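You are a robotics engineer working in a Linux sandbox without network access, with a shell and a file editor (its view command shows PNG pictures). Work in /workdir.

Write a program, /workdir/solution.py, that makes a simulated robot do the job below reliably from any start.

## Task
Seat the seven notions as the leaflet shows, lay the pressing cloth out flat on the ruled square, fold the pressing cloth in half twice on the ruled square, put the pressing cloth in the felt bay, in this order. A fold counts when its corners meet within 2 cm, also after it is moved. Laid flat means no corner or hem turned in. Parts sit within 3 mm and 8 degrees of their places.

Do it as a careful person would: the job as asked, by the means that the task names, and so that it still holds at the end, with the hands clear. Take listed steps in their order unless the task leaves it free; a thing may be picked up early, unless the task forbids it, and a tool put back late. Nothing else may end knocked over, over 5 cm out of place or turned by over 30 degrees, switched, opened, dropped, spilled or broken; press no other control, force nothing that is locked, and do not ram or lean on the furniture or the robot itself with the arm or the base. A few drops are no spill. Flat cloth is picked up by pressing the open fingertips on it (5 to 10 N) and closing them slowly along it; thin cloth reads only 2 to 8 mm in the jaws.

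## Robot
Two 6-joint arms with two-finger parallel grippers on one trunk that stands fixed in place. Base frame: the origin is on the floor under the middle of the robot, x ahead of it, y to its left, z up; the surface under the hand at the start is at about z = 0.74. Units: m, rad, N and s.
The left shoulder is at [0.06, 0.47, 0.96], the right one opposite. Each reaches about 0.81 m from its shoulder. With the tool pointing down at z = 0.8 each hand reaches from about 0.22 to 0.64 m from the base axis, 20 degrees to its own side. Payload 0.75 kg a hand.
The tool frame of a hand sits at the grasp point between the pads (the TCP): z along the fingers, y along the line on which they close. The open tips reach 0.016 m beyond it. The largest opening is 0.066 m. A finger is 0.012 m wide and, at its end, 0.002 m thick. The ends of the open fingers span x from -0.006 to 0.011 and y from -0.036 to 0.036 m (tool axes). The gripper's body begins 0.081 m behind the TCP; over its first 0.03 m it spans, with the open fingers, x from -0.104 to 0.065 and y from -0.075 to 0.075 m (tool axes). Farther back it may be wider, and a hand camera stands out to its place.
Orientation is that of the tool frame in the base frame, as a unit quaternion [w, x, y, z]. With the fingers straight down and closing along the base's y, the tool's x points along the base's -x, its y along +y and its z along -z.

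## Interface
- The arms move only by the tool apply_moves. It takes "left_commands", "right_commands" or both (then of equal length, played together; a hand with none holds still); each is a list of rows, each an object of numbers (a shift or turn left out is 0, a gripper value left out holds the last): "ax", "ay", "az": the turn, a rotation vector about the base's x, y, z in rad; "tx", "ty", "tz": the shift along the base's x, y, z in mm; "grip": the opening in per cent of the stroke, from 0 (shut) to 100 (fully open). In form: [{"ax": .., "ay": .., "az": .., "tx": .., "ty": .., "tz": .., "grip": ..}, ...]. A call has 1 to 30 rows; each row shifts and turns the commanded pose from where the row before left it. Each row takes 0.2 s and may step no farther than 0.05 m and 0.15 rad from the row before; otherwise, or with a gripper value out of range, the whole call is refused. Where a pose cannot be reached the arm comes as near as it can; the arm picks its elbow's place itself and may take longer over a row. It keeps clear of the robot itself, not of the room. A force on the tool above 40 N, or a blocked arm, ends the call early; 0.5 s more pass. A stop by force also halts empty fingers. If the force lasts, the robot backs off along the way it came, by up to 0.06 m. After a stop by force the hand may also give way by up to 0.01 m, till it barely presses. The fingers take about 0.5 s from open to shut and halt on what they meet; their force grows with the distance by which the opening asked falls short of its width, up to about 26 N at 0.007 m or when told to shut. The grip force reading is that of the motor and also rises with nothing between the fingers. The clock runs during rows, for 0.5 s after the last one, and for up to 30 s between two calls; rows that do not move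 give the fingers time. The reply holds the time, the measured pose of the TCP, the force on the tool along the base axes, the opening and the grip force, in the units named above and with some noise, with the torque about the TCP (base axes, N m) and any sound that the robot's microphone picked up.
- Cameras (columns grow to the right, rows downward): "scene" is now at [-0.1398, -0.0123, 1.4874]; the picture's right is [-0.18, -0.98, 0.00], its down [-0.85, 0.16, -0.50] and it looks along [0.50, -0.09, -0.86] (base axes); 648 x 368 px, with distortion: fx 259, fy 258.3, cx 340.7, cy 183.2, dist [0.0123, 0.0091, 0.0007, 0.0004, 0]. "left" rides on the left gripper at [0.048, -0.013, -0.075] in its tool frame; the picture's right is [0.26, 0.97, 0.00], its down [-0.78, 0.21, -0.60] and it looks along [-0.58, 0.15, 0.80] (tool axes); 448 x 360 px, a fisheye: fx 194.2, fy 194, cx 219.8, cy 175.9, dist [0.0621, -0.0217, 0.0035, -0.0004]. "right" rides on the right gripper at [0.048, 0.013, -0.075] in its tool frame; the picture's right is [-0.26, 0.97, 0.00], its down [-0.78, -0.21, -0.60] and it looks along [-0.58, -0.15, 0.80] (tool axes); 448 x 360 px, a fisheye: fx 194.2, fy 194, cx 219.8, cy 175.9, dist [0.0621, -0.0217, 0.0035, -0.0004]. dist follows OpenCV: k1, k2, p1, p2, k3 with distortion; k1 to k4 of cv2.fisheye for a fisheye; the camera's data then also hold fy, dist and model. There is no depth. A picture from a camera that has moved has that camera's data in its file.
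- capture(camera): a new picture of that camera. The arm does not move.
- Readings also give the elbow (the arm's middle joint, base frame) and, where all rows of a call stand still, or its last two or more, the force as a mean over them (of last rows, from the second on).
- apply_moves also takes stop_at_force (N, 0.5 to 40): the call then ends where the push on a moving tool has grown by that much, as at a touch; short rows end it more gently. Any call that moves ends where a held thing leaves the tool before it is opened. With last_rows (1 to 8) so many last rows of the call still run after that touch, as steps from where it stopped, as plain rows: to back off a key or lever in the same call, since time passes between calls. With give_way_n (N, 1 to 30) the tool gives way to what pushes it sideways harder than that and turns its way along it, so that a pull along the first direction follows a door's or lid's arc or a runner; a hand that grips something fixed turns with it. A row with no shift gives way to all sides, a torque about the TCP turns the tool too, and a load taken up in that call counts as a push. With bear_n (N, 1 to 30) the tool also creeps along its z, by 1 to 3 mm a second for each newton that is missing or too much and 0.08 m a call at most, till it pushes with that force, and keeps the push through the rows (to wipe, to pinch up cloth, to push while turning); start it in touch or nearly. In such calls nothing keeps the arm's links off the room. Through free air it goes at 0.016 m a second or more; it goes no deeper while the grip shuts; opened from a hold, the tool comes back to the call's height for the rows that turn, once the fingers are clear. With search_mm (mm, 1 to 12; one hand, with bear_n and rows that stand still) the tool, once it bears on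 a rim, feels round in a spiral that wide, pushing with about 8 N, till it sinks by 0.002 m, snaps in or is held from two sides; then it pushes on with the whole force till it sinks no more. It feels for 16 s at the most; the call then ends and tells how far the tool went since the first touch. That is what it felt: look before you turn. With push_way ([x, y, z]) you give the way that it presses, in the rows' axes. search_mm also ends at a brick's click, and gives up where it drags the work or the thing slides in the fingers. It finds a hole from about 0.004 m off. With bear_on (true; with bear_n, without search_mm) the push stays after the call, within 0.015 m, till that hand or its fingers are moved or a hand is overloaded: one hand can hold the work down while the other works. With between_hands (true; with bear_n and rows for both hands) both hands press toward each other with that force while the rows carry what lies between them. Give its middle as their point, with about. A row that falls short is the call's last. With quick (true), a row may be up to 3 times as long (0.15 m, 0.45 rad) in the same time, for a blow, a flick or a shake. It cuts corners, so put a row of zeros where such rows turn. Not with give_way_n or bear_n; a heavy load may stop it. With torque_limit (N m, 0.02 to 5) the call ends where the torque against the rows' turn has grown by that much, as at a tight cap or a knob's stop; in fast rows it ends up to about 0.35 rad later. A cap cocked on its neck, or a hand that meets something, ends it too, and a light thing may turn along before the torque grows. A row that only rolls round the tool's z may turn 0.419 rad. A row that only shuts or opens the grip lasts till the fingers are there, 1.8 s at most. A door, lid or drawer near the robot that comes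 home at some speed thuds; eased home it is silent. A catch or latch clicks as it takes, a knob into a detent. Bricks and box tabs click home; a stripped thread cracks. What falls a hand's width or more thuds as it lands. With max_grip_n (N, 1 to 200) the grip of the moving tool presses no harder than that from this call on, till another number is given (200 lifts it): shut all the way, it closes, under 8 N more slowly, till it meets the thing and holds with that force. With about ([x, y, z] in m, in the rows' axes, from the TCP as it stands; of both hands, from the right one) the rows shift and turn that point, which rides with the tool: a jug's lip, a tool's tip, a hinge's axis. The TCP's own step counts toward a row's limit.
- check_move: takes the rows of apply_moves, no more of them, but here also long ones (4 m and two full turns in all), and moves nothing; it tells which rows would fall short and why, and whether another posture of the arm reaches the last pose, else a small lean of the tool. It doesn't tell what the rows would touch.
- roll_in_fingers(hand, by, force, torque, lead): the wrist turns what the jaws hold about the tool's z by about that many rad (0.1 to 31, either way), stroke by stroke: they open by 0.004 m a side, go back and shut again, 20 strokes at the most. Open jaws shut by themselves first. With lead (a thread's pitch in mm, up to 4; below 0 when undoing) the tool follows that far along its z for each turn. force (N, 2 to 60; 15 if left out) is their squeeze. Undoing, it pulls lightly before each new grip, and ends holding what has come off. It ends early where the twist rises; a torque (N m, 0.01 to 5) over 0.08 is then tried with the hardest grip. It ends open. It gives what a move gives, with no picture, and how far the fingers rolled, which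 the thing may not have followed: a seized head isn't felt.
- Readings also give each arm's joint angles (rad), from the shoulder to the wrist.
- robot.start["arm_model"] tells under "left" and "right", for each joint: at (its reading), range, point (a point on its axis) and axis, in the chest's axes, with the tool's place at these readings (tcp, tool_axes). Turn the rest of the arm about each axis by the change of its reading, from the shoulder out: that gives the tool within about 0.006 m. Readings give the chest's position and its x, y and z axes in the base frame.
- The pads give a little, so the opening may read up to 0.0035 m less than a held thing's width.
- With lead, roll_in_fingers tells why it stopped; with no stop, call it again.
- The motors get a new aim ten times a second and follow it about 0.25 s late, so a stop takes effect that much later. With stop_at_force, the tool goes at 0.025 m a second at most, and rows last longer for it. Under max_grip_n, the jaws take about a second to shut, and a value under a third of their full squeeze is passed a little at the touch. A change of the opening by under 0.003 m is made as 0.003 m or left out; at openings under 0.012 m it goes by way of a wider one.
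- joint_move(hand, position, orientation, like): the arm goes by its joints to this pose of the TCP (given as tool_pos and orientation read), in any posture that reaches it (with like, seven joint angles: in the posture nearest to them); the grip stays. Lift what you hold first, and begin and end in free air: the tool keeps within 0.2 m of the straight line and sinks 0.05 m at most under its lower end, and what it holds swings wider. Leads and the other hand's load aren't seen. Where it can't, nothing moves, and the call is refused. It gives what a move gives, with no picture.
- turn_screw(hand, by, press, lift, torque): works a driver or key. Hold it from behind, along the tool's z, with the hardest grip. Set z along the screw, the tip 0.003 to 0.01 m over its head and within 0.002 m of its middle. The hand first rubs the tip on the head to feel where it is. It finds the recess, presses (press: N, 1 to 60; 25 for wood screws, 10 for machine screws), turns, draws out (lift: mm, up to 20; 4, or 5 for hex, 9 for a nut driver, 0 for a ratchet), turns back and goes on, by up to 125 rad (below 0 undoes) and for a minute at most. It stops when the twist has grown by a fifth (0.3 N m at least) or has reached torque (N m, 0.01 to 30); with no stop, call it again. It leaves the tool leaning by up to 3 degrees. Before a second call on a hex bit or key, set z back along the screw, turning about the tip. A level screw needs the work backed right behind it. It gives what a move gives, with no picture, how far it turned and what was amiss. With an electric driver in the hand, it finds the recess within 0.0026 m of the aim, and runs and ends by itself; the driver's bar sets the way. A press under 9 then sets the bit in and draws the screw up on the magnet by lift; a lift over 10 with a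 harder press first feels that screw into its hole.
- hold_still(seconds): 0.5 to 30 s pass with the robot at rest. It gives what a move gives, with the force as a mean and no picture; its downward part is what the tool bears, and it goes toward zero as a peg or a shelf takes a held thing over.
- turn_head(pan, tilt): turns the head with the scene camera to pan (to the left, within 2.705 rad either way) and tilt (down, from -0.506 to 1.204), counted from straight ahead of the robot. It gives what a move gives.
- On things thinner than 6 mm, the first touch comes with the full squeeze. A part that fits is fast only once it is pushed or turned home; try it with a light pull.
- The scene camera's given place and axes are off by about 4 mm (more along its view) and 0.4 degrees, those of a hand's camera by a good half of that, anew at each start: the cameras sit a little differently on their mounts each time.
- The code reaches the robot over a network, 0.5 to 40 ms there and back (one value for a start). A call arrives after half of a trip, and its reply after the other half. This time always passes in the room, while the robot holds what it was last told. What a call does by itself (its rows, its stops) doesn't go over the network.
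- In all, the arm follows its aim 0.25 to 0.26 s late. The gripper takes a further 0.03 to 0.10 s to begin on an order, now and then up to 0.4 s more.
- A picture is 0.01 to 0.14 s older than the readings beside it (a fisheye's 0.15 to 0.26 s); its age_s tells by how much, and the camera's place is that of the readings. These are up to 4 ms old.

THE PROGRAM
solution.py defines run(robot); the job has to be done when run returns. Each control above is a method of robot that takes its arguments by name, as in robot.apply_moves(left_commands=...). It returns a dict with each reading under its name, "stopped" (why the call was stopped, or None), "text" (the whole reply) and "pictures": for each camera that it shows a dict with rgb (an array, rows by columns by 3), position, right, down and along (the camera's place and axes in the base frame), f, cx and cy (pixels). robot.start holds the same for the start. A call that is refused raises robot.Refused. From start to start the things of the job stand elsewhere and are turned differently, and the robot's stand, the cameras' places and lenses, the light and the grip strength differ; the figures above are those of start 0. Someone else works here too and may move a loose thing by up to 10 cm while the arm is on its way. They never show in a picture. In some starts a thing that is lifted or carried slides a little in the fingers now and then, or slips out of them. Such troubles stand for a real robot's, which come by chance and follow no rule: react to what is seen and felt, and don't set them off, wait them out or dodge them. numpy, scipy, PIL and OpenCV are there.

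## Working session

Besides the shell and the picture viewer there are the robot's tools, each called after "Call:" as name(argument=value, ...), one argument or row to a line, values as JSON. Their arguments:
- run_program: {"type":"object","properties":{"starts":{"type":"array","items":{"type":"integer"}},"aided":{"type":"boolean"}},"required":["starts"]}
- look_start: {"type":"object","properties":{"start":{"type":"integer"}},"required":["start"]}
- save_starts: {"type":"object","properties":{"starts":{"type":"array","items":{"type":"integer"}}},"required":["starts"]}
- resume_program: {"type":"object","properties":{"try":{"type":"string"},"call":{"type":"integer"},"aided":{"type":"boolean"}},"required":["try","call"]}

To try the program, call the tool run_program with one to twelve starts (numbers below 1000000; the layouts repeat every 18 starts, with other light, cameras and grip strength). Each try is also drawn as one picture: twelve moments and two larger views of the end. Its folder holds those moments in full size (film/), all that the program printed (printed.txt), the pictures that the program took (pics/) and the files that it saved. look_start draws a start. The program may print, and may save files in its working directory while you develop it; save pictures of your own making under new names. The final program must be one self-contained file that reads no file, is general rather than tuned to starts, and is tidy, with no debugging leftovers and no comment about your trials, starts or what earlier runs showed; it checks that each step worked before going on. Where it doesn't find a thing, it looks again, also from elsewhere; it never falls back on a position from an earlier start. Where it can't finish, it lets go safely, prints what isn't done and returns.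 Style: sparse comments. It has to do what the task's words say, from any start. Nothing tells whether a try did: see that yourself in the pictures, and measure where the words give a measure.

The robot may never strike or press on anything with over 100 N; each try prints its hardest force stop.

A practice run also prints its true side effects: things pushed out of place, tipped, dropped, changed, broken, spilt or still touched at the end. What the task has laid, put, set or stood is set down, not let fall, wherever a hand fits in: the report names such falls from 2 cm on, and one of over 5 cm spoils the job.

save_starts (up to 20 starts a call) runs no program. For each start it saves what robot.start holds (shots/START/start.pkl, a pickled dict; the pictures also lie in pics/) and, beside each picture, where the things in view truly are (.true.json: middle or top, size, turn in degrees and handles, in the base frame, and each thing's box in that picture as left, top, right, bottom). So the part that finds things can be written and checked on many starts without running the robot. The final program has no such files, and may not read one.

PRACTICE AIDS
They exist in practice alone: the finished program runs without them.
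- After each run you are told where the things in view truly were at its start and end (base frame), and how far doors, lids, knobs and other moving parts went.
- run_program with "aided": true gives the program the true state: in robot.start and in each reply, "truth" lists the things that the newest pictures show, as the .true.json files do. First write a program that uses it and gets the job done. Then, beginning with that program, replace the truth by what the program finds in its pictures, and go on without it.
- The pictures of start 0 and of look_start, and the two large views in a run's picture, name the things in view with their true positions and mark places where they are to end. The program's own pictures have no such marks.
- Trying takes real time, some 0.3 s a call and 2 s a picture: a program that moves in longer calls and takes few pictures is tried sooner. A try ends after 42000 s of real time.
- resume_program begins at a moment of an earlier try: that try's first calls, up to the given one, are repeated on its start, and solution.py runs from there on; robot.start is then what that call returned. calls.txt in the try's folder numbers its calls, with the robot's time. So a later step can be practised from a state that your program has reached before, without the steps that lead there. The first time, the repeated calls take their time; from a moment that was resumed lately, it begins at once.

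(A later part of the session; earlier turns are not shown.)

Call:
resume_program(
  try="182_start51",
  call=62,
  aided=true,
)

```text
start 51: the program ran to its end; ended at 195 s after 49 calls; force stops 0; side effects: none; picture: runs/191_start51/film.png
truly, at the start (base frame, m): blue cotton reel middle [0.278, 0.15, 0.764], turned 31.0 degrees; red cotton reel middle [0.398, 0.274, 0.764], turned 117.0 degrees; black cotton reel middle [0.455, 0.068, 0.76], turned 137.0 degrees; tailors thimble middle [0.401, 0.071, 0.755], turned 141.0 degrees; round tape measure middle [0.256, 0.274, 0.755], turned 7.0 degrees; little pincushion middle [0.371, 0.196, 0.763], turned 99.0 degrees; chalk pen middle [0.309, 0.085, 0.776], turned -94.0 degrees; pressing cloth middle [0.52, 0.241, 0.756], its own corners [[0.473, 0.346, 0.741], [0.46, 0.2, 0.74], [0.578, 0.187, 0.741], [0.589, 0.336, 0.741]], 30% lying open; ruled square top [0.4, -0.18, 0.74], turned -90.0 degrees; felt bay top [0.475, -0.515, 0.748], turned -90.0 degrees; pink notions tray middle [0.325, 0.165, 0.746], turned -90.0 degrees; leaflet middle [0.726, -0.188, 0.873], turned -89.0 degrees
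truly, at the end (base frame, m): blue cotton reel middle [0.278, 0.15, 0.764], turned 31.0 degrees; red cotton reel middle [0.398, 0.274, 0.764], turned 117.0 degrees; black cotton reel middle [0.437, 0.032, 0.76], turned 62.0 degrees; tailors thimble middle [0.401, 0.071, 0.755], turned 141.0 degrees; round tape measure middle [0.256, 0.274, 0.755], turned 7.0 degrees; little pincushion middle [0.371, 0.196, 0.763], turned 99.0 degrees; chalk pen middle [0.309, 0.085, 0.776], turned -94.0 degrees; pressing cloth middle [0.429, -0.213, 0.743], its own corners [[0.568, -0.047, 0.746], [0.298, -0.107, 0.762], [0.327, -0.295, 0.742], [0.564, -0.341, 0.753]], 86% lying open; ruled square top [0.4, -0.18, 0.74], turned -90.0 degrees; felt bay top [0.475, -0.515, 0.748], turned -90.0 degrees; leaflet middle [0.726, -0.188, 0.873], turned -89.0 degrees; wooden fitting tray middle [0.41, -0.515, 0.758], turned -90.0 degrees; folded blue t-shirt middle [0.705, -0.57, 0.771], turned -89.0 degrees; folded blue t-shirt middle [0.715, -0.566, 0.75], turned -91.0 degrees; pink notions tray middle [0.325, 0.165, 0.746], turned -90.0 degrees
13 pinched sides [223. 165. 197. 190.] diag [306. 239.] z [ 1.  1.  1. 27.] c3-tip [30. -3. 11.] w 0.0018
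46 end True sides [277. 190. 241. 294.] diag [346. 354.] z [ 6. 22.  2. 13.] c3-tip [ 227.  158. -265.] w 0.0
```

```bash
cd /workdir; ./p.sh e85.py 182_start51 'Q=dict(u=28,v=13,yaw=45,w=42,half=118)'
```

```text
(no output)
```

Call:
resume_program(
  try="182_start51",
  call=62,
  aided=true,
)

```text
start 51: the program ran to its end; ended at 196 s after 51 calls; force stops 0; side effects: none; picture: runs/192_start51/film.png
truly, at the start (base frame, m): blue cotton reel middle [0.278, 0.15, 0.764], turned 31.0 degrees; red cotton reel middle [0.398, 0.274, 0.764], turned 117.0 degrees; black cotton reel middle [0.455, 0.068, 0.76], turned 137.0 degrees; tailors thimble middle [0.401, 0.071, 0.755], turned 141.0 degrees; round tape measure middle [0.256, 0.274, 0.755], turned 7.0 degrees; little pincushion middle [0.371, 0.196, 0.763], turned 99.0 degrees; chalk pen middle [0.309, 0.085, 0.776], turned -94.0 degrees; pressing cloth middle [0.52, 0.241, 0.756], its own corners [[0.473, 0.346, 0.741], [0.46, 0.2, 0.74], [0.578, 0.187, 0.741], [0.589, 0.336, 0.741]], 30% lying open; ruled square top [0.4, -0.18, 0.74], turned -90.0 degrees; felt bay top [0.475, -0.515, 0.748], turned -90.0 degrees; pink notions tray middle [0.325, 0.165, 0.746], turned -90.0 degrees; leaflet middle [0.726, -0.188, 0.873], turned -89.0 degrees
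truly, at the end (base frame, m): blue cotton reel middle [0.278, 0.15, 0.764], turned 31.0 degrees; red cotton reel middle [0.398, 0.274, 0.764], turned 117.0 degrees; black cotton reel middle [0.437, 0.032, 0.76], turned 60.0 degrees; tailors thimble middle [0.401, 0.071, 0.755], turned 141.0 degrees; round tape measure middle [0.256, 0.274, 0.755], turned 7.0 degrees; little pincushion middle [0.371, 0.196, 0.763], turned 99.0 degrees; chalk pen middle [0.309, 0.085, 0.776], turned -94.0 degrees; pressing cloth middle [0.417, -0.211, 0.742], its own corners [[0.581, -0.066, 0.749], [0.305, -0.082, 0.763], [0.264, -0.35, 0.741], [0.555, -0.361, 0.741]], 97% lying open; ruled square top [0.4, -0.18, 0.74], turned -90.0 degrees; felt bay top [0.475, -0.515, 0.748], turned -90.0 degrees; wooden fitting tray middle [0.41, -0.515, 0.758], turned -90.0 degrees; leaflet middle [0.726, -0.188, 0.873], turned -89.0 degrees; folded blue t-shirt middle [0.705, -0.57, 0.771], turned -89.0 degrees; folded blue t-shirt middle [0.715, -0.566, 0.75], turned -91.0 degrees; pink notions tray middle [0.325, 0.165, 0.746], turned -90.0 degrees
14 pinched sides [223. 154. 211. 169.] diag [305. 231.] z [1. 1. 1. 2.] c3-tip [ 13.   7. -15.] w 0.0018
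48 end True sides [276. 271. 291. 296.] diag [426. 375.] z [ 9. 23.  1.  1.] c3-tip [ 220.  138. -273.] w 0.0
```

```bash
cd /workdir; ./p.sh e85.py 182_start51 'Q=dict(u=19,v=19,yaw=0,w=40,half=122)'
```

```text
(no output)
```

Call:
resume_program(
  try="182_start51",
  call=62,
  aided=true,
)

```text
start 51: the program ran to its end; ended at 202 s after 48 calls; force stops 0; side effects: none; picture: runs/193_start51/film.png
truly, at the start (base frame, m): blue cotton reel middle [0.278, 0.15, 0.764], turned 31.0 degrees; red cotton reel middle [0.398, 0.274, 0.764], turned 117.0 degrees; black cotton reel middle [0.455, 0.068, 0.76], turned 137.0 degrees; tailors thimble middle [0.401, 0.071, 0.755], turned 141.0 degrees; round tape measure middle [0.256, 0.274, 0.755], turned 7.0 degrees; little pincushion middle [0.371, 0.196, 0.763], turned 99.0 degrees; chalk pen middle [0.309, 0.085, 0.776], turned -94.0 degrees; pressing cloth middle [0.52, 0.241, 0.756], its own corners [[0.473, 0.346, 0.741], [0.46, 0.2, 0.74], [0.578, 0.187, 0.741], [0.589, 0.336, 0.741]], 30% lying open; ruled square top [0.4, -0.18, 0.74], turned -90.0 degrees; felt bay top [0.475, -0.515, 0.748], turned -90.0 degrees; pink notions tray middle [0.325, 0.165, 0.746], turned -90.0 degrees; leaflet middle [0.726, -0.188, 0.873], turned -89.0 degrees
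truly, at the end (base frame, m): blue cotton reel middle [0.278, 0.15, 0.764], turned 31.0 degrees; red cotton reel middle [0.398, 0.274, 0.764], turned 117.0 degrees; black cotton reel middle [0.435, 0.037, 0.76], turned 66.0 degrees; tailors thimble middle [0.401, 0.071, 0.755], turned 141.0 degrees; round tape measure middle [0.256, 0.274, 0.755], turned 6.0 degrees; little pincushion middle [0.371, 0.196, 0.763], turned 99.0 degrees; chalk pen middle [0.309, 0.085, 0.776], turned -94.0 degrees; pressing cloth middle [0.417, -0.2, 0.742], its own corners [[0.572, -0.048, 0.745], [0.296, -0.08, 0.762], [0.275, -0.348, 0.741], [0.532, -0.319, 0.741]], 95% lying open; ruled square top [0.4, -0.18, 0.74], turned -90.0 degrees; felt bay top [0.475, -0.515, 0.748], turned -90.0 degrees; leaflet middle [0.726, -0.188, 0.873], turned -89.0 degrees; wooden fitting tray middle [0.41, -0.515, 0.758], turned -90.0 degrees; folded blue t-shirt middle [0.705, -0.57, 0.771], turned -89.0 degrees; folded blue t-shirt middle [0.715, -0.566, 0.75], turned -91.0 degrees; pink notions tray middle [0.325, 0.165, 0.746], turned -90.0 degrees
15 pinched sides [223. 160. 207. 184.] diag [307. 240.] z [ 1.  1.  1. 29.] c3-tip [16.  8. 11.] w 0.0022
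45 end True sides [278. 269. 259. 274.] diag [422. 336.] z [ 5. 22.  1.  1.] c3-tip [ 197.  183. -272.] w 0.0
```

```bash
cd /workdir; python3 tr2.py $(ls runs | tail -3 | paste -sd,) held 9 0.72
```

```text
(no output)
```

View /workdir/view/a.png

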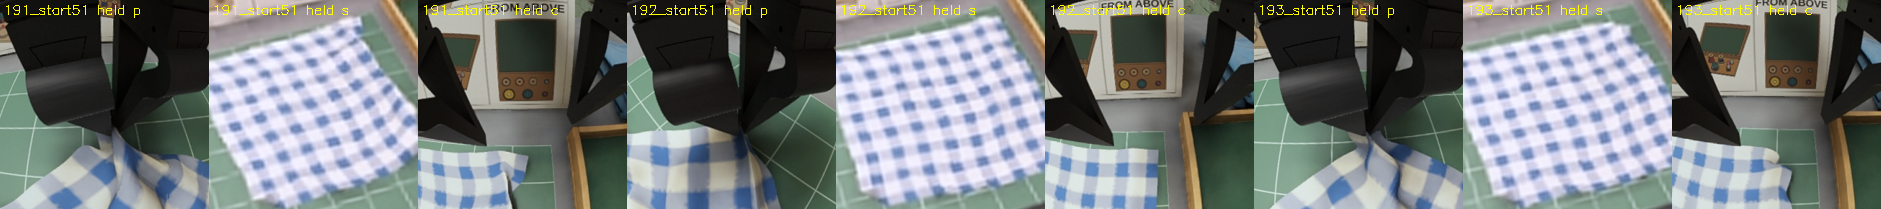

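```bash
cd /workdir; grep -h choose_pair runs/182_*/log.txt | cut -c1-110 | head -5; python3 - <<'E'
p='src/g_cloth.py'; s=open(p).read()
def rep(a,b):
    global s
    assert a in s,a
    s=s.replace(a,b)
rep("HALF_HOLD = 0.125\n","")
rep('''def corner_pose(arm, corner, solids):
    return pinch_pose(arm, at_height(corner.p + INSET * corner.inward, TABLE), bearing(corner.inward), 0.05, solids)
''','''def corner_pose(arm, corner, way, solids):
    """Two of the cloth's corners fold along their diagonal; the others buckle there and are pinched square to the hem."""
    if corner.folds_diagonally:
        return pinch_pose(arm, at_height(corner.p + INSET * corner.inward, TABLE), bearing(corner.inward), 0.05, solids)
    hem, ridge = (turn(UP * sense * way * arm.side * np.pi / 4) @ corner.inward for sense in (1, -1))
    return pinch_pose(arm, at_height(corner.p + 0.03 * hem + 0.015 * ridge, TABLE), bearing(ridge), 0.05, solids, 0.15)


def way_to_lay(a, b):
    """1 if cloth held by these corners, a on the left, lies as it is when drawn away from the robot; else -1."""
    return 1 if np.cross(b.p - a.p, a.inward + b.inward)[2] < 0 else -1
''')
rep("def held_at(rig, x, z, inward, half):","def held_at(rig, x, z, inward, slack):")
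rep("rig.cloth_y + arm.side * half, z])","rig.cloth_y + arm.side * (CLOTH / 2 - arm.inset - slack), z])")
rep("moved = [Corner(corner.p + shift, corner.hems) for corner in pair]","moved = [Corner(corner.p + shift, corner.hems, corner.blue, corner.misfit) for corner in pair]")
rep("poses = [corner_pose(arm, corner, solids) for arm, corner in zip(rig.arms, moved)]","poses = [corner_pose(arm, corner, way_to_lay(a, b), solids) for arm, corner in zip(rig.arms, moved)]")
rep("def take_corner(rig, arm, corner, solids):","def take_corner(rig, arm, corner, way, solids):")
rep("pose = corner_pose(arm, corner, solids) or arm.over","pose = corner_pose(arm, corner, way, solids) or arm.over")
rep("        pose = corner_pose(arm, corner, solids)\n","        pose = corner_pose(arm, corner, way, solids)\n")
rep("""        if pinch(rig, {arm: pose}, width):
            arm.twist = yaw_and_lean(pose.R)[0] - bearing(corner.inward)
""","""        if pinch(rig, {arm: pose}, width if corner.folds_diagonally else min(width, 0.044)):
            arm.twist = yaw_and_lean(pose.R)[0] - bearing(corner.inward)
            arm.inset = 0.025 if corner.folds_diagonally else 0.041
""")
rep("def take_two_corners(rig, a, b):","def take_two_corners(rig, a, b, way):")
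rep("take_corner(rig, first, own, surroundings(rig))","take_corner(rig, first, own, way, surroundings(rig))")
rep("take_corner(rig, second, other, surroundings(rig) +","take_corner(rig, second, other, way, surroundings(rig) +")
a=s.index("    if not carry_hem(rig, [(x, 0.12, inward, 0.12)]):"); b=s.index("    rig.pause(1.0)\n    path = [(0, 0.285)")
s=s[:a]+"""    if not carry_hem(rig, [(x, 0.12, inward, 0.005)]):
        return False
    slack = (CLOTH - rig.left.inset - rig.right.inset - length(tip_of(rig.left) - tip_of(rig.right))) / 2
    if slack > 0.017:
        carry_hem(rig, [(x, 0.12, inward, min(2 * slack, 0.06))])
    else:
        slack = 0.0
    if not carry_hem(rig, [(x, 0.315, inward, slack), (way * start, 0.31, inward, slack)]):
        return False
"""+s[b:]
rep("z, inward, half) for t, z in path]","z, inward, slack) for t, z in path]")
rep("return half == HALF_HOLD and all","return not slack and all")
rep("""        a, b, shift = pair
""","""        a, b, shift = pair
        way = way_to_lay(a, b)
""")
rep("if corner_pose(arm, corner, surroundings(rig)) is None","if corner_pose(arm, corner, way, surroundings(rig)) is None")
rep("    way = 1 if np.cross(b.p - a.p, a.inward + b.inward)[2] < 0 else -1\n    done = take_two_corners(rig, a, b) and","    done = take_two_corners(rig, a, b, way) and")
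a=s.index("def stretch("); b=s.index("def smooth(")
s=s[:a]+s[b:]
rep("swept, tries = np.zeros(4), {square_up: 3, stretch: 3}","swept, slides = np.zeros(4), 0")
rep("""        step = next((step for step in tries if tries[step] and step(rig, cloth)), None)
        if step:
            tries[step] -= 1
            continue
""","""        if slides < 3 and square_up(rig, cloth):
            slides += 1
            continue
""")
open(p,'w').write(s)
p='src/d_cloth_sight.py'; s=open(p).read()
rep("""    def next_to(self""","""    @property
    def folds_diagonally(self):
        return sum(self.blue) != 1

    def next_to(self""")
open(p,'w').write(s)
p='e70.py'; s=open(p).read()
rep("'stretch sweep_out","'sweep_out"); rep("wrap_fn('stretch',diags)","wrap_fn('square_up',diags)")
open(p,'w').write(s)
E
for s in 44 46 49; do ./lg.sh 177 $s ' turn' 24 230; echo; done
```

```text
56 choose_pair ([([-85, 177], (0, 0), 0.32), ([97, 151], (0, 1), 0.15)], array([0., 0., 0.])) [0.0, 0.0]
69 choose_pair ([([-29, 164], (0, 0), 0.26), ([126, 78], (0, 1), 0.21)], array([0., 0., 0.])) [0.0, 0.0]
56 choose_pair ([([-60, 148], (0, 0), 0.46), ([106, 107], (0, 1), 0.54)], array([0., 0., 0.])) [0.0, 0.0]
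53 choose_pair ([([8, 169], (0, 0), 0.34), ([134, 68], (0, 1), 0.23)], array([0., 0., 0.])) [0.0, 0.0]
65 choose_pair ([([-54, 157], (0, 0), 0.43), ([114, 77], (0, 1), 0.3)], array([0., 0., 0.])) [0.0, 0.0]
 624 t 998.0 turn
 [[167,-27,8],[161,-19,1],[-133,-35,1],[-127,-35,2]] top 14 [6,12]
 area 0.512 0.96 6 [([-146,116],10),([-131,-32],-1),([174,-25],-1),([150,122],0)]
627 loose_corner [165,-25] [0.0,66.0]
630 loose_corner [-134,-34] [0.0,66.0]
640 pinch_edge True [23.8,22.3]
660 take True [9.2,2.2]
663 landing ([[-134,92,9],[-126,-9,10]],[[111,110],[123,-5]],[[149,-24,9],[143,-16,1],[-127,-22,20],[-145,-23,21]]) [9.0,2.4]
667 second_fold False [15.8,15.8]
 670 t 1064.5 f2
 [[149,-24,9],[143,-16,1],[-137,-28,10],[-147,-22,6]] top 16 [12,12]
 area 0.497 1.0 4 [([-157,111],7),([-145,-19],-1),([153,-22],-1),([137,125],2)]
679 second_fold True [15.8,66.0]
 682 t 1084.3 f2
 [[180,-28,10],[173,-20,1],[-107,-29,9],[-117,-22,6]] top 16 [12,13]
 area 0.498 0.83 5 [([-127,117],9),([-116,-19],0),([188,-32],0),([184,124],0)]
685 loose_corner [188,-26] [15.8,66.0]
688 loose_corner [-116,-25] [15.8,66.0]
700 pinch_edge True [23.5,23.3]
720 take True [2.2,2.2]
723 landing ([[-119,95,9],[-108,-2,12]],[[148,116],[155,1]],[[160,-20,10],[154,-12,1],[-114,-17,23],[-130,-19,24]]) [2.2,2.2]
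733 second_fold True [16.5,15.5]
 736 t 1170.8 f2
 [[159,-20,1],[154,-16,1],[174,-12,3],[182,-13,3]] top 26 [28]

 672 t 1092.3 turn
 [[172,-35,11],[167,-30,4],[-127,-39,5],[-123,-38,6]] top 13 [4,9]
 area 0.51 0.93 6 [([-140,113],9),([-126,-36],0),([176,-32],-1),([160,117],1)]
675 loose_corner [173,-33] [0.0,65.6]
678 loose_corner [-128,-38] [0.0,65.6]
690 pinch_edge True [23.4,22.6]
710 take True [10.6,2.9]
713 landing ([[-130,90,8],[-119,-3,11]],[[124,104],[138,-15]],[[155,-32,11],[150,-27,4],[-141,-15,14],[-138,-31,30]]) [10.6,2.7]
717 second_fold False [16.5,16.2]
 720 t 1166.4 f2
 [[154,-32,11],[150,-27,4],[-137,-27,1],[-139,-35,10]] top 17 [9,12]
 area 0.495 1.0 3 [([-154,107],6),([-134,-29],-4),([158,-29],-5),([143,119],1)]
727 second_fold True [16.5,65.9]
 730 t 1185.2 f2
 [[179,-39,11],[174,-34,4],[-116,-16,1],[-115,-27,7]] top 14 [9,12]
 area 0.489 0.82 4 [([-121,117],6),([-108,-21],-7),([180,-41],0),([181,115],0)]
733 loose_corner [180,-37] [16.5,65.9]
736 loose_corner [-115,-25] [16.5,65.9]
747 pinch_edge True [22.7,22.2]
766 take True [1.9,2.2]
769 landing ([[-115,100,9],[-108,5,11]],[[149,108],[148,-13]],[[162,-30,11],[157,-25,4],[-131,-11,9],[-130,-21,28]]) [1.9,2.2]
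779 second_fold True [15.8,16.2]
 782 t 1269.4 f2
 [[164,-29,1],[156,-25,1],[167,-34,17],[169,-43,6]] top 18 [22]

 717 t 1145.7 turn
 [[167,-40,5],[167,-35,1],[-130,-34,1],[-132,-33,7]] top 12 [6,6]
 area 0.496 1.0 5 [([-141,117],8),([-130,-32],2),([166,-34],-2),([157,109],-1)]
720 loose_corner [166,-37] [0.0,65.6]
723 loose_corner [-132,-33] [0.0,65.6]
735 pinch_edge True [23.2,23.2]
754 take True [2.2,3.0]
757 landing ([[-129,93,9],[-123,-5,9]],[[124,93],[134,-17]],[[153,-42,5],[153,-37,1],[-142,-18,16],[-144,-26,27]]) [2.2,2.9]
767 second_fold True [16.2,15.8]
 770 t 1230.3 f2
 [[156,-40,5],[152,-37,1],[144,-37,17],[152,-43,7]] top 21 [17]
 area 0.241 1.0 5 [([13,112],8),([13,-39],3),([153,-33],-9),([157,106],6)]
 772 t 1231.4 q
 [[156,-40,5],[152,-37,1],[144,-37,17],[152,-43,7]] top 21 [17]
 area 0.241 1.0 4 [([13,111],7),([14,-38],2),([154,-34],-7),([156,106],5)]
 786 t 1260.3 q
 [[82,121,5],[80,116,1],[84,107,13],[85,117,5]] top 19 [16]
 area 0.257 1.0 6 [([-66,101],8),([-51,-44],9),([105,-32],0),([81,116],-4)]
806 take_by_fold True [16.2,4.3]
 814 t 1307.1 stowed
 [[142,-262,13],[140,-269,9],[142,-280,22],[143,-268,15]] top 25 [20]
```

```bash
cd /workdir; ./lg.sh 177 51 ' f1' 12 230; for s in 38 41 42 43 53; do ./lg.sh 177 $s ' turn' 24 230 | grep -v "loose_corner\|pinch_edge\|second_fold\|^ [0-9]* t"; echo; done; python3 t_land.py 177
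```

```text
 704 t 1042.8 f1
 [[10,153,11],[7,143,1],[19,-154,3],[13,-139,10]] top 13 [14,17]
 area 0.515 1.0 6 [([-138,133],2),([-129,-167],8),([17,-150],-4),([9,148],-5)]
 [call 712 stop] None ['left hand out of reach,approached as far as the arm can: row 28 (row 28: joint 2 at its end (1 is at the shoulder); short by 0.006 m and 0.052 rad)']
 719 t 1074.8 turn
 [[172,0,12],[162,0,1],[-134,-32,3],[-118,-26,9]] top 17 [14,18]
 area 0.491 0.97 11 [([-143,120],8),([-134,-31],0),([165,-3],-8),([120,131],-5)]
727 shift_cloth None [0.0,0.0]
730 choose_pair ([([-164,40],(1,1),0.71),([119,49],(1,0),0.36)],([0.03,0. ,0. ])) [0.0,0.0]
736 shift_corner None [0.0,0.0]
739 choose_pair ([([-136,52],(1,1),0.47),([119,48],(1,0),0.43)],([0.,0.,0.])) [0.0,0.0]
749 pinch right [101. 33. 0.] yaw 57 lean 0 drift [ 2. -5. 16.] w 0.0 False
 [[137,-41,13],[142,-36,1],[-156,-34,1],[-160,-33,1]] top 13 [4,13]
 area 0.508 1.0 7 [([-171,117],11),([-158,-31],1),([143,-36],-7),([135,111],1)]
665 take True [3.2,2.0]
668 landing ([[-164,98,8],[-153,-10,10]],[[74,121],[91,-1]],[[113,-14,13],[118,-8,1],[-175,-22,12],[-179,-22,12]]) [3.2,2.0]
 [[126,-5,7],[120,-4,1],[116,1,14],[116,0,8]] top 24 [14]
 area 0.25 1.0 8 [([-45,113],2),([-16,-36],5),([118,-2],-10),([105,143],8)]
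 [[126,-5,7],[120,-4,1],[116,1,14],[116,0,8]] top 24 [14]
 area 0.25 1.0 8 [([-44,113],2),([-17,-36],5),([119,-2],-10),([105,143],7)]
 [[36,111,7],[33,106,1],[28,98,11],[27,102,9]] top 21 [15]
 area 0.257 1.0 11 [([-114,127],13),([-123,-23],4),([31,-44],2),([31,100],-13)]
716 take_by_fold True [16.0,3.2]
 [[127,-252,16],[124,-256,9],[119,-260,16],[119,-261,14]] top 25 [12]

 [[156,-37,9],[157,-33,1],[-140,-40,1],[-144,-39,1]] top 12 [4,9]
 area 0.502 1.0 5 [([-156,110],10),([-138,-36],-4),([154,-29],-8),([143,112],0)]
660 take True [2.3,2.3]
663 landing ([[-141,87,10],[-138,-11,10]],[[107,101],[131,-11]],[[141,-33,9],[143,-29,1],[-147,-12,10],[-152,-32,28]]) [2.3,2.3]
 [[141,-33,3],[140,-29,1],[140,-29,16],[150,-34,7]] top 21 [15]
 area 0.254 1.0 10 [([-9,112],8),([11,-41],2),([161,-29],7),([142,117],10)]
 [[141,-33,3],[140,-29,1],[140,-29,16],[150,-34,7]] top 21 [15]
 area 0.254 1.0 11 [([-9,111],7),([12,-40],1),([160,-29],6),([143,117],11)]
 [[79,101,2],[75,100,1],[74,100,14],[81,110,6]] top 20 [14]
 area 0.27 1.0 14 [([-72,99],17),([-62,-52],6),([94,-42],-3),([83,113],5)]
708 take_by_fold True [16.4,7.6]
 [[137,-259,11],[135,-262,9],[140,-265,21],[143,-254,15]] top 33 [13]

 [[167,-30,1],[166,-26,1],[-131,-35,2],[-127,-33,7]] top 12 [4,6]
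 area 0.498 1.0 6 [([-145,117],10),([-129,-32],0),([165,-24],-3),([154,118],-2)]
675 take True [1.9,2.2]
678 landing ([[-128,92,9],[-124,-13,11]],[[119,97],[130,-23]],[[148,-40,2],[148,-36,1],[-133,-27,22],[-142,-30,24]]) [1.9,2.2]
 [[151,-38,2],[149,-36,1],[142,-43,5],[152,-43,8]] top 19 [10]
 area 0.245 1.0 5 [([9,110],4),([14,-36],-1),([156,-35],-3),([152,110],7)]
 [[151,-38,2],[149,-36,1],[142,-43,5],[152,-43,8]] top 19 [10]
 area 0.245 1.0 5 [([8,110],5),([14,-36],-1),([156,-35],-4),([152,110],6)]
 [[114,60,2],[111,60,1],[112,54,5],[118,58,7]] top 17 [9]
 area 0.261 1.0 7 [([-6,150],8),([-90,29],3),([35,-64],1),([116,64],-3)]
 [[76,119,2],[75,116,1],[80,113,5],[81,121,7]] top 17 [9]
 area 0.265 1.0 8 [([-70,90],7),([-35,-56],6),([118,-29],-1),([78,120],-2)]
736 take_by_fold True [15.7,2.4]
 [[133,-261,13],[132,-266,9],[137,-272,13],[137,-263,16]] top 25 [11]

 [[172,-29,9],[162,-23,1],[-138,-22,1],[-127,-30,1]] top 14 [13,14]
 area 0.5 0.97 5 [([-139,119],8),([-137,-27],5),([166,-27],-9),([153,114],-6)]
612 take True [2.0,2.0]
615 landing ([[-130,94,9],[-130,2,11]],[[110,97],[136,-15]],[[149,-35,8],[141,-28,1],[-152,-4,13],[-149,-19,27]]) [2.0,2.0]
 [[154,-33,3],[142,-27,1],[158,-18,12],[155,-36,9]] top 34 [21]
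 area 0.27 0.88 18 [([10,114],7),([10,-35],4),([167,-37],6),([164,116],19)]
 [[154,-33,3],[142,-27,1],[158,-18,12],[155,-36,9]] top 34 [21]
 area 0.27 0.88 18 [([10,114],7),([9,-36],5),([167,-37],6),([164,116],19)]
 [[87,103,4],[81,92,1],[74,106,14],[91,103,10]] top 33 [20]
 area 0.259 1.0 12 [([-62,107],12),([-63,-45],7),([87,-43],-6),([91,105],0)]
656 take_by_fold True [16.0,8.8]
 [[139,-254,14],[135,-265,9],[156,-269,16],[155,-261,15]] top 31 [22]

 [[158,-31,9],[160,-25,1],[-139,-34,1],[-141,-33,1]] top 12 [2,10]
 area 0.5 1.0 6 [([-156,115],9),([-137,-30],-2),([159,-27],-4),([144,119],-1)]
667 take True [2.5,2.0]
670 landing ([[-141,92,10],[-133,-17,10]],[[105,105],[121,-19]],[[139,-30,9],[141,-24,1],[-154,-25,9],[-158,-23,12]]) [2.5,2.0]
 [[142,-28,6],[141,-24,1],[145,-18,6],[147,-17,5]] top 27 [12]
 area 0.242 1.0 14 [([-6,117],6),([7,-36],3),([168,-25],19),([123,120],-1)]
 [[142,-28,6],[141,-24,1],[145,-18,6],[147,-17,5]] top 27 [12]
 area 0.242 1.0 15 [([-6,117],7),([7,-36],3),([169,-26],21),([123,121],0)]
 [[82,109,5],[78,107,1],[76,108,7],[73,113,7]] top 22 [10]
 area 0.251 1.0 6 [([-68,99],9),([-64,-40],6),([97,-40],1),([79,110],-2)]
713 take_by_fold True [15.7,2.9]
 [[162,-279,12],[156,-279,9],[163,-284,14],[157,-272,16]] top 28 [13]

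177 38 hold [[-22,-12],[-26,-12]] aim-c0 [2,1] top-pred [[3,14],[-1,13]] c0 moved [13,9] res [[-6,1,-6],[-10,6,7],[-10,5,1]] excess 14 skew 9
177 41 hold [[-9,-1],[-14,-21]] aim-c0 [2,11] top-pred [[0,-17],[5,-2]] c0 moved [0,0] res [[-1,4,-2],[-1,4,13],[9,-1,4]] excess 14 skew 0
177 42 hold [[-9,-14],[-18,-17]] aim-c0 [-4,2] top-pred [[3,-6],[4,-3]] c0 moved [3,2] res [[-2,2,-1],[-9,-5,3],[1,-5,6]] excess 15 skew -10
177 43 hold [[-22,-6],[-19,-21]] aim-c0 [8,6] top-pred [[0,3],[0,0]] c0 moved [5,2] res [[-12,6,-2],[4,15,9],[1,-3,6]] excess 20 skew -17
177 44 hold [[-6,-15],[-22,-17]] aim-c0 [9,5] top-pred [[13,2],[5,3]] c0 moved [-1,0] res [[-5,4,0],[15,8,2],[23,7,2]] excess 18 skew 3
177 46 hold [[-23,-16],[-22,-26]] aim-c0 [8,-4] top-pred [[-4,-5],[-1,-4]] c0 moved [2,1] res [[-8,4,0],[3,-5,16],[5,-14,5]] excess 26 skew -18
177 49 hold [[-19,-13],[-21,-21]] aim-c0 [1,8] top-pred [[-9,-7],[-3,-5]] c0 moved [3,2] res [[-4,3,-4],[-12,3,12],[-4,-3,2]] excess 12 skew -12
177 53 hold [[-21,-8],[-25,-6]] aim-c0 [5,4] top-pred [[3,9],[1,8]] c0 moved [3,2] res [[-1,4,-5],[3,10,0],[5,11,-1]] excess 15 skew -2
```

```bash
cd /workdir; python3 - <<'E'
def rep(a,b):
    global s
    assert a in s,a
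    s=s.replace(a,b)
p='src/h_fold.py'; s=open(p).read()
rep('''        """Whether each hand has two flat layers, neither fewer nor a bunch."""
        return all(0.0016 < arm.width < 0.004 for arm in self.rig.arms)''','''        """Whether the left hand has the fold and the right one two flat layers, neither fewer nor a bunch."""
        return 0.0016 < self.rig.left.width < 0.012 and 0.0016 < self.rig.right.width < 0.004''')
open(p,'w').write(s)
p='src/i_job.py'; s=open(p).read()
rep("< 0.028 * leeway","< 0.035 * leeway"); rep("< 0.11 * leeway","< 0.13 * leeway")
open(p,'w').write(s)
E
./p.sh e70.py '' 'Q=dict(rounds=1,brief=1)'
```

```text
(no output)
```

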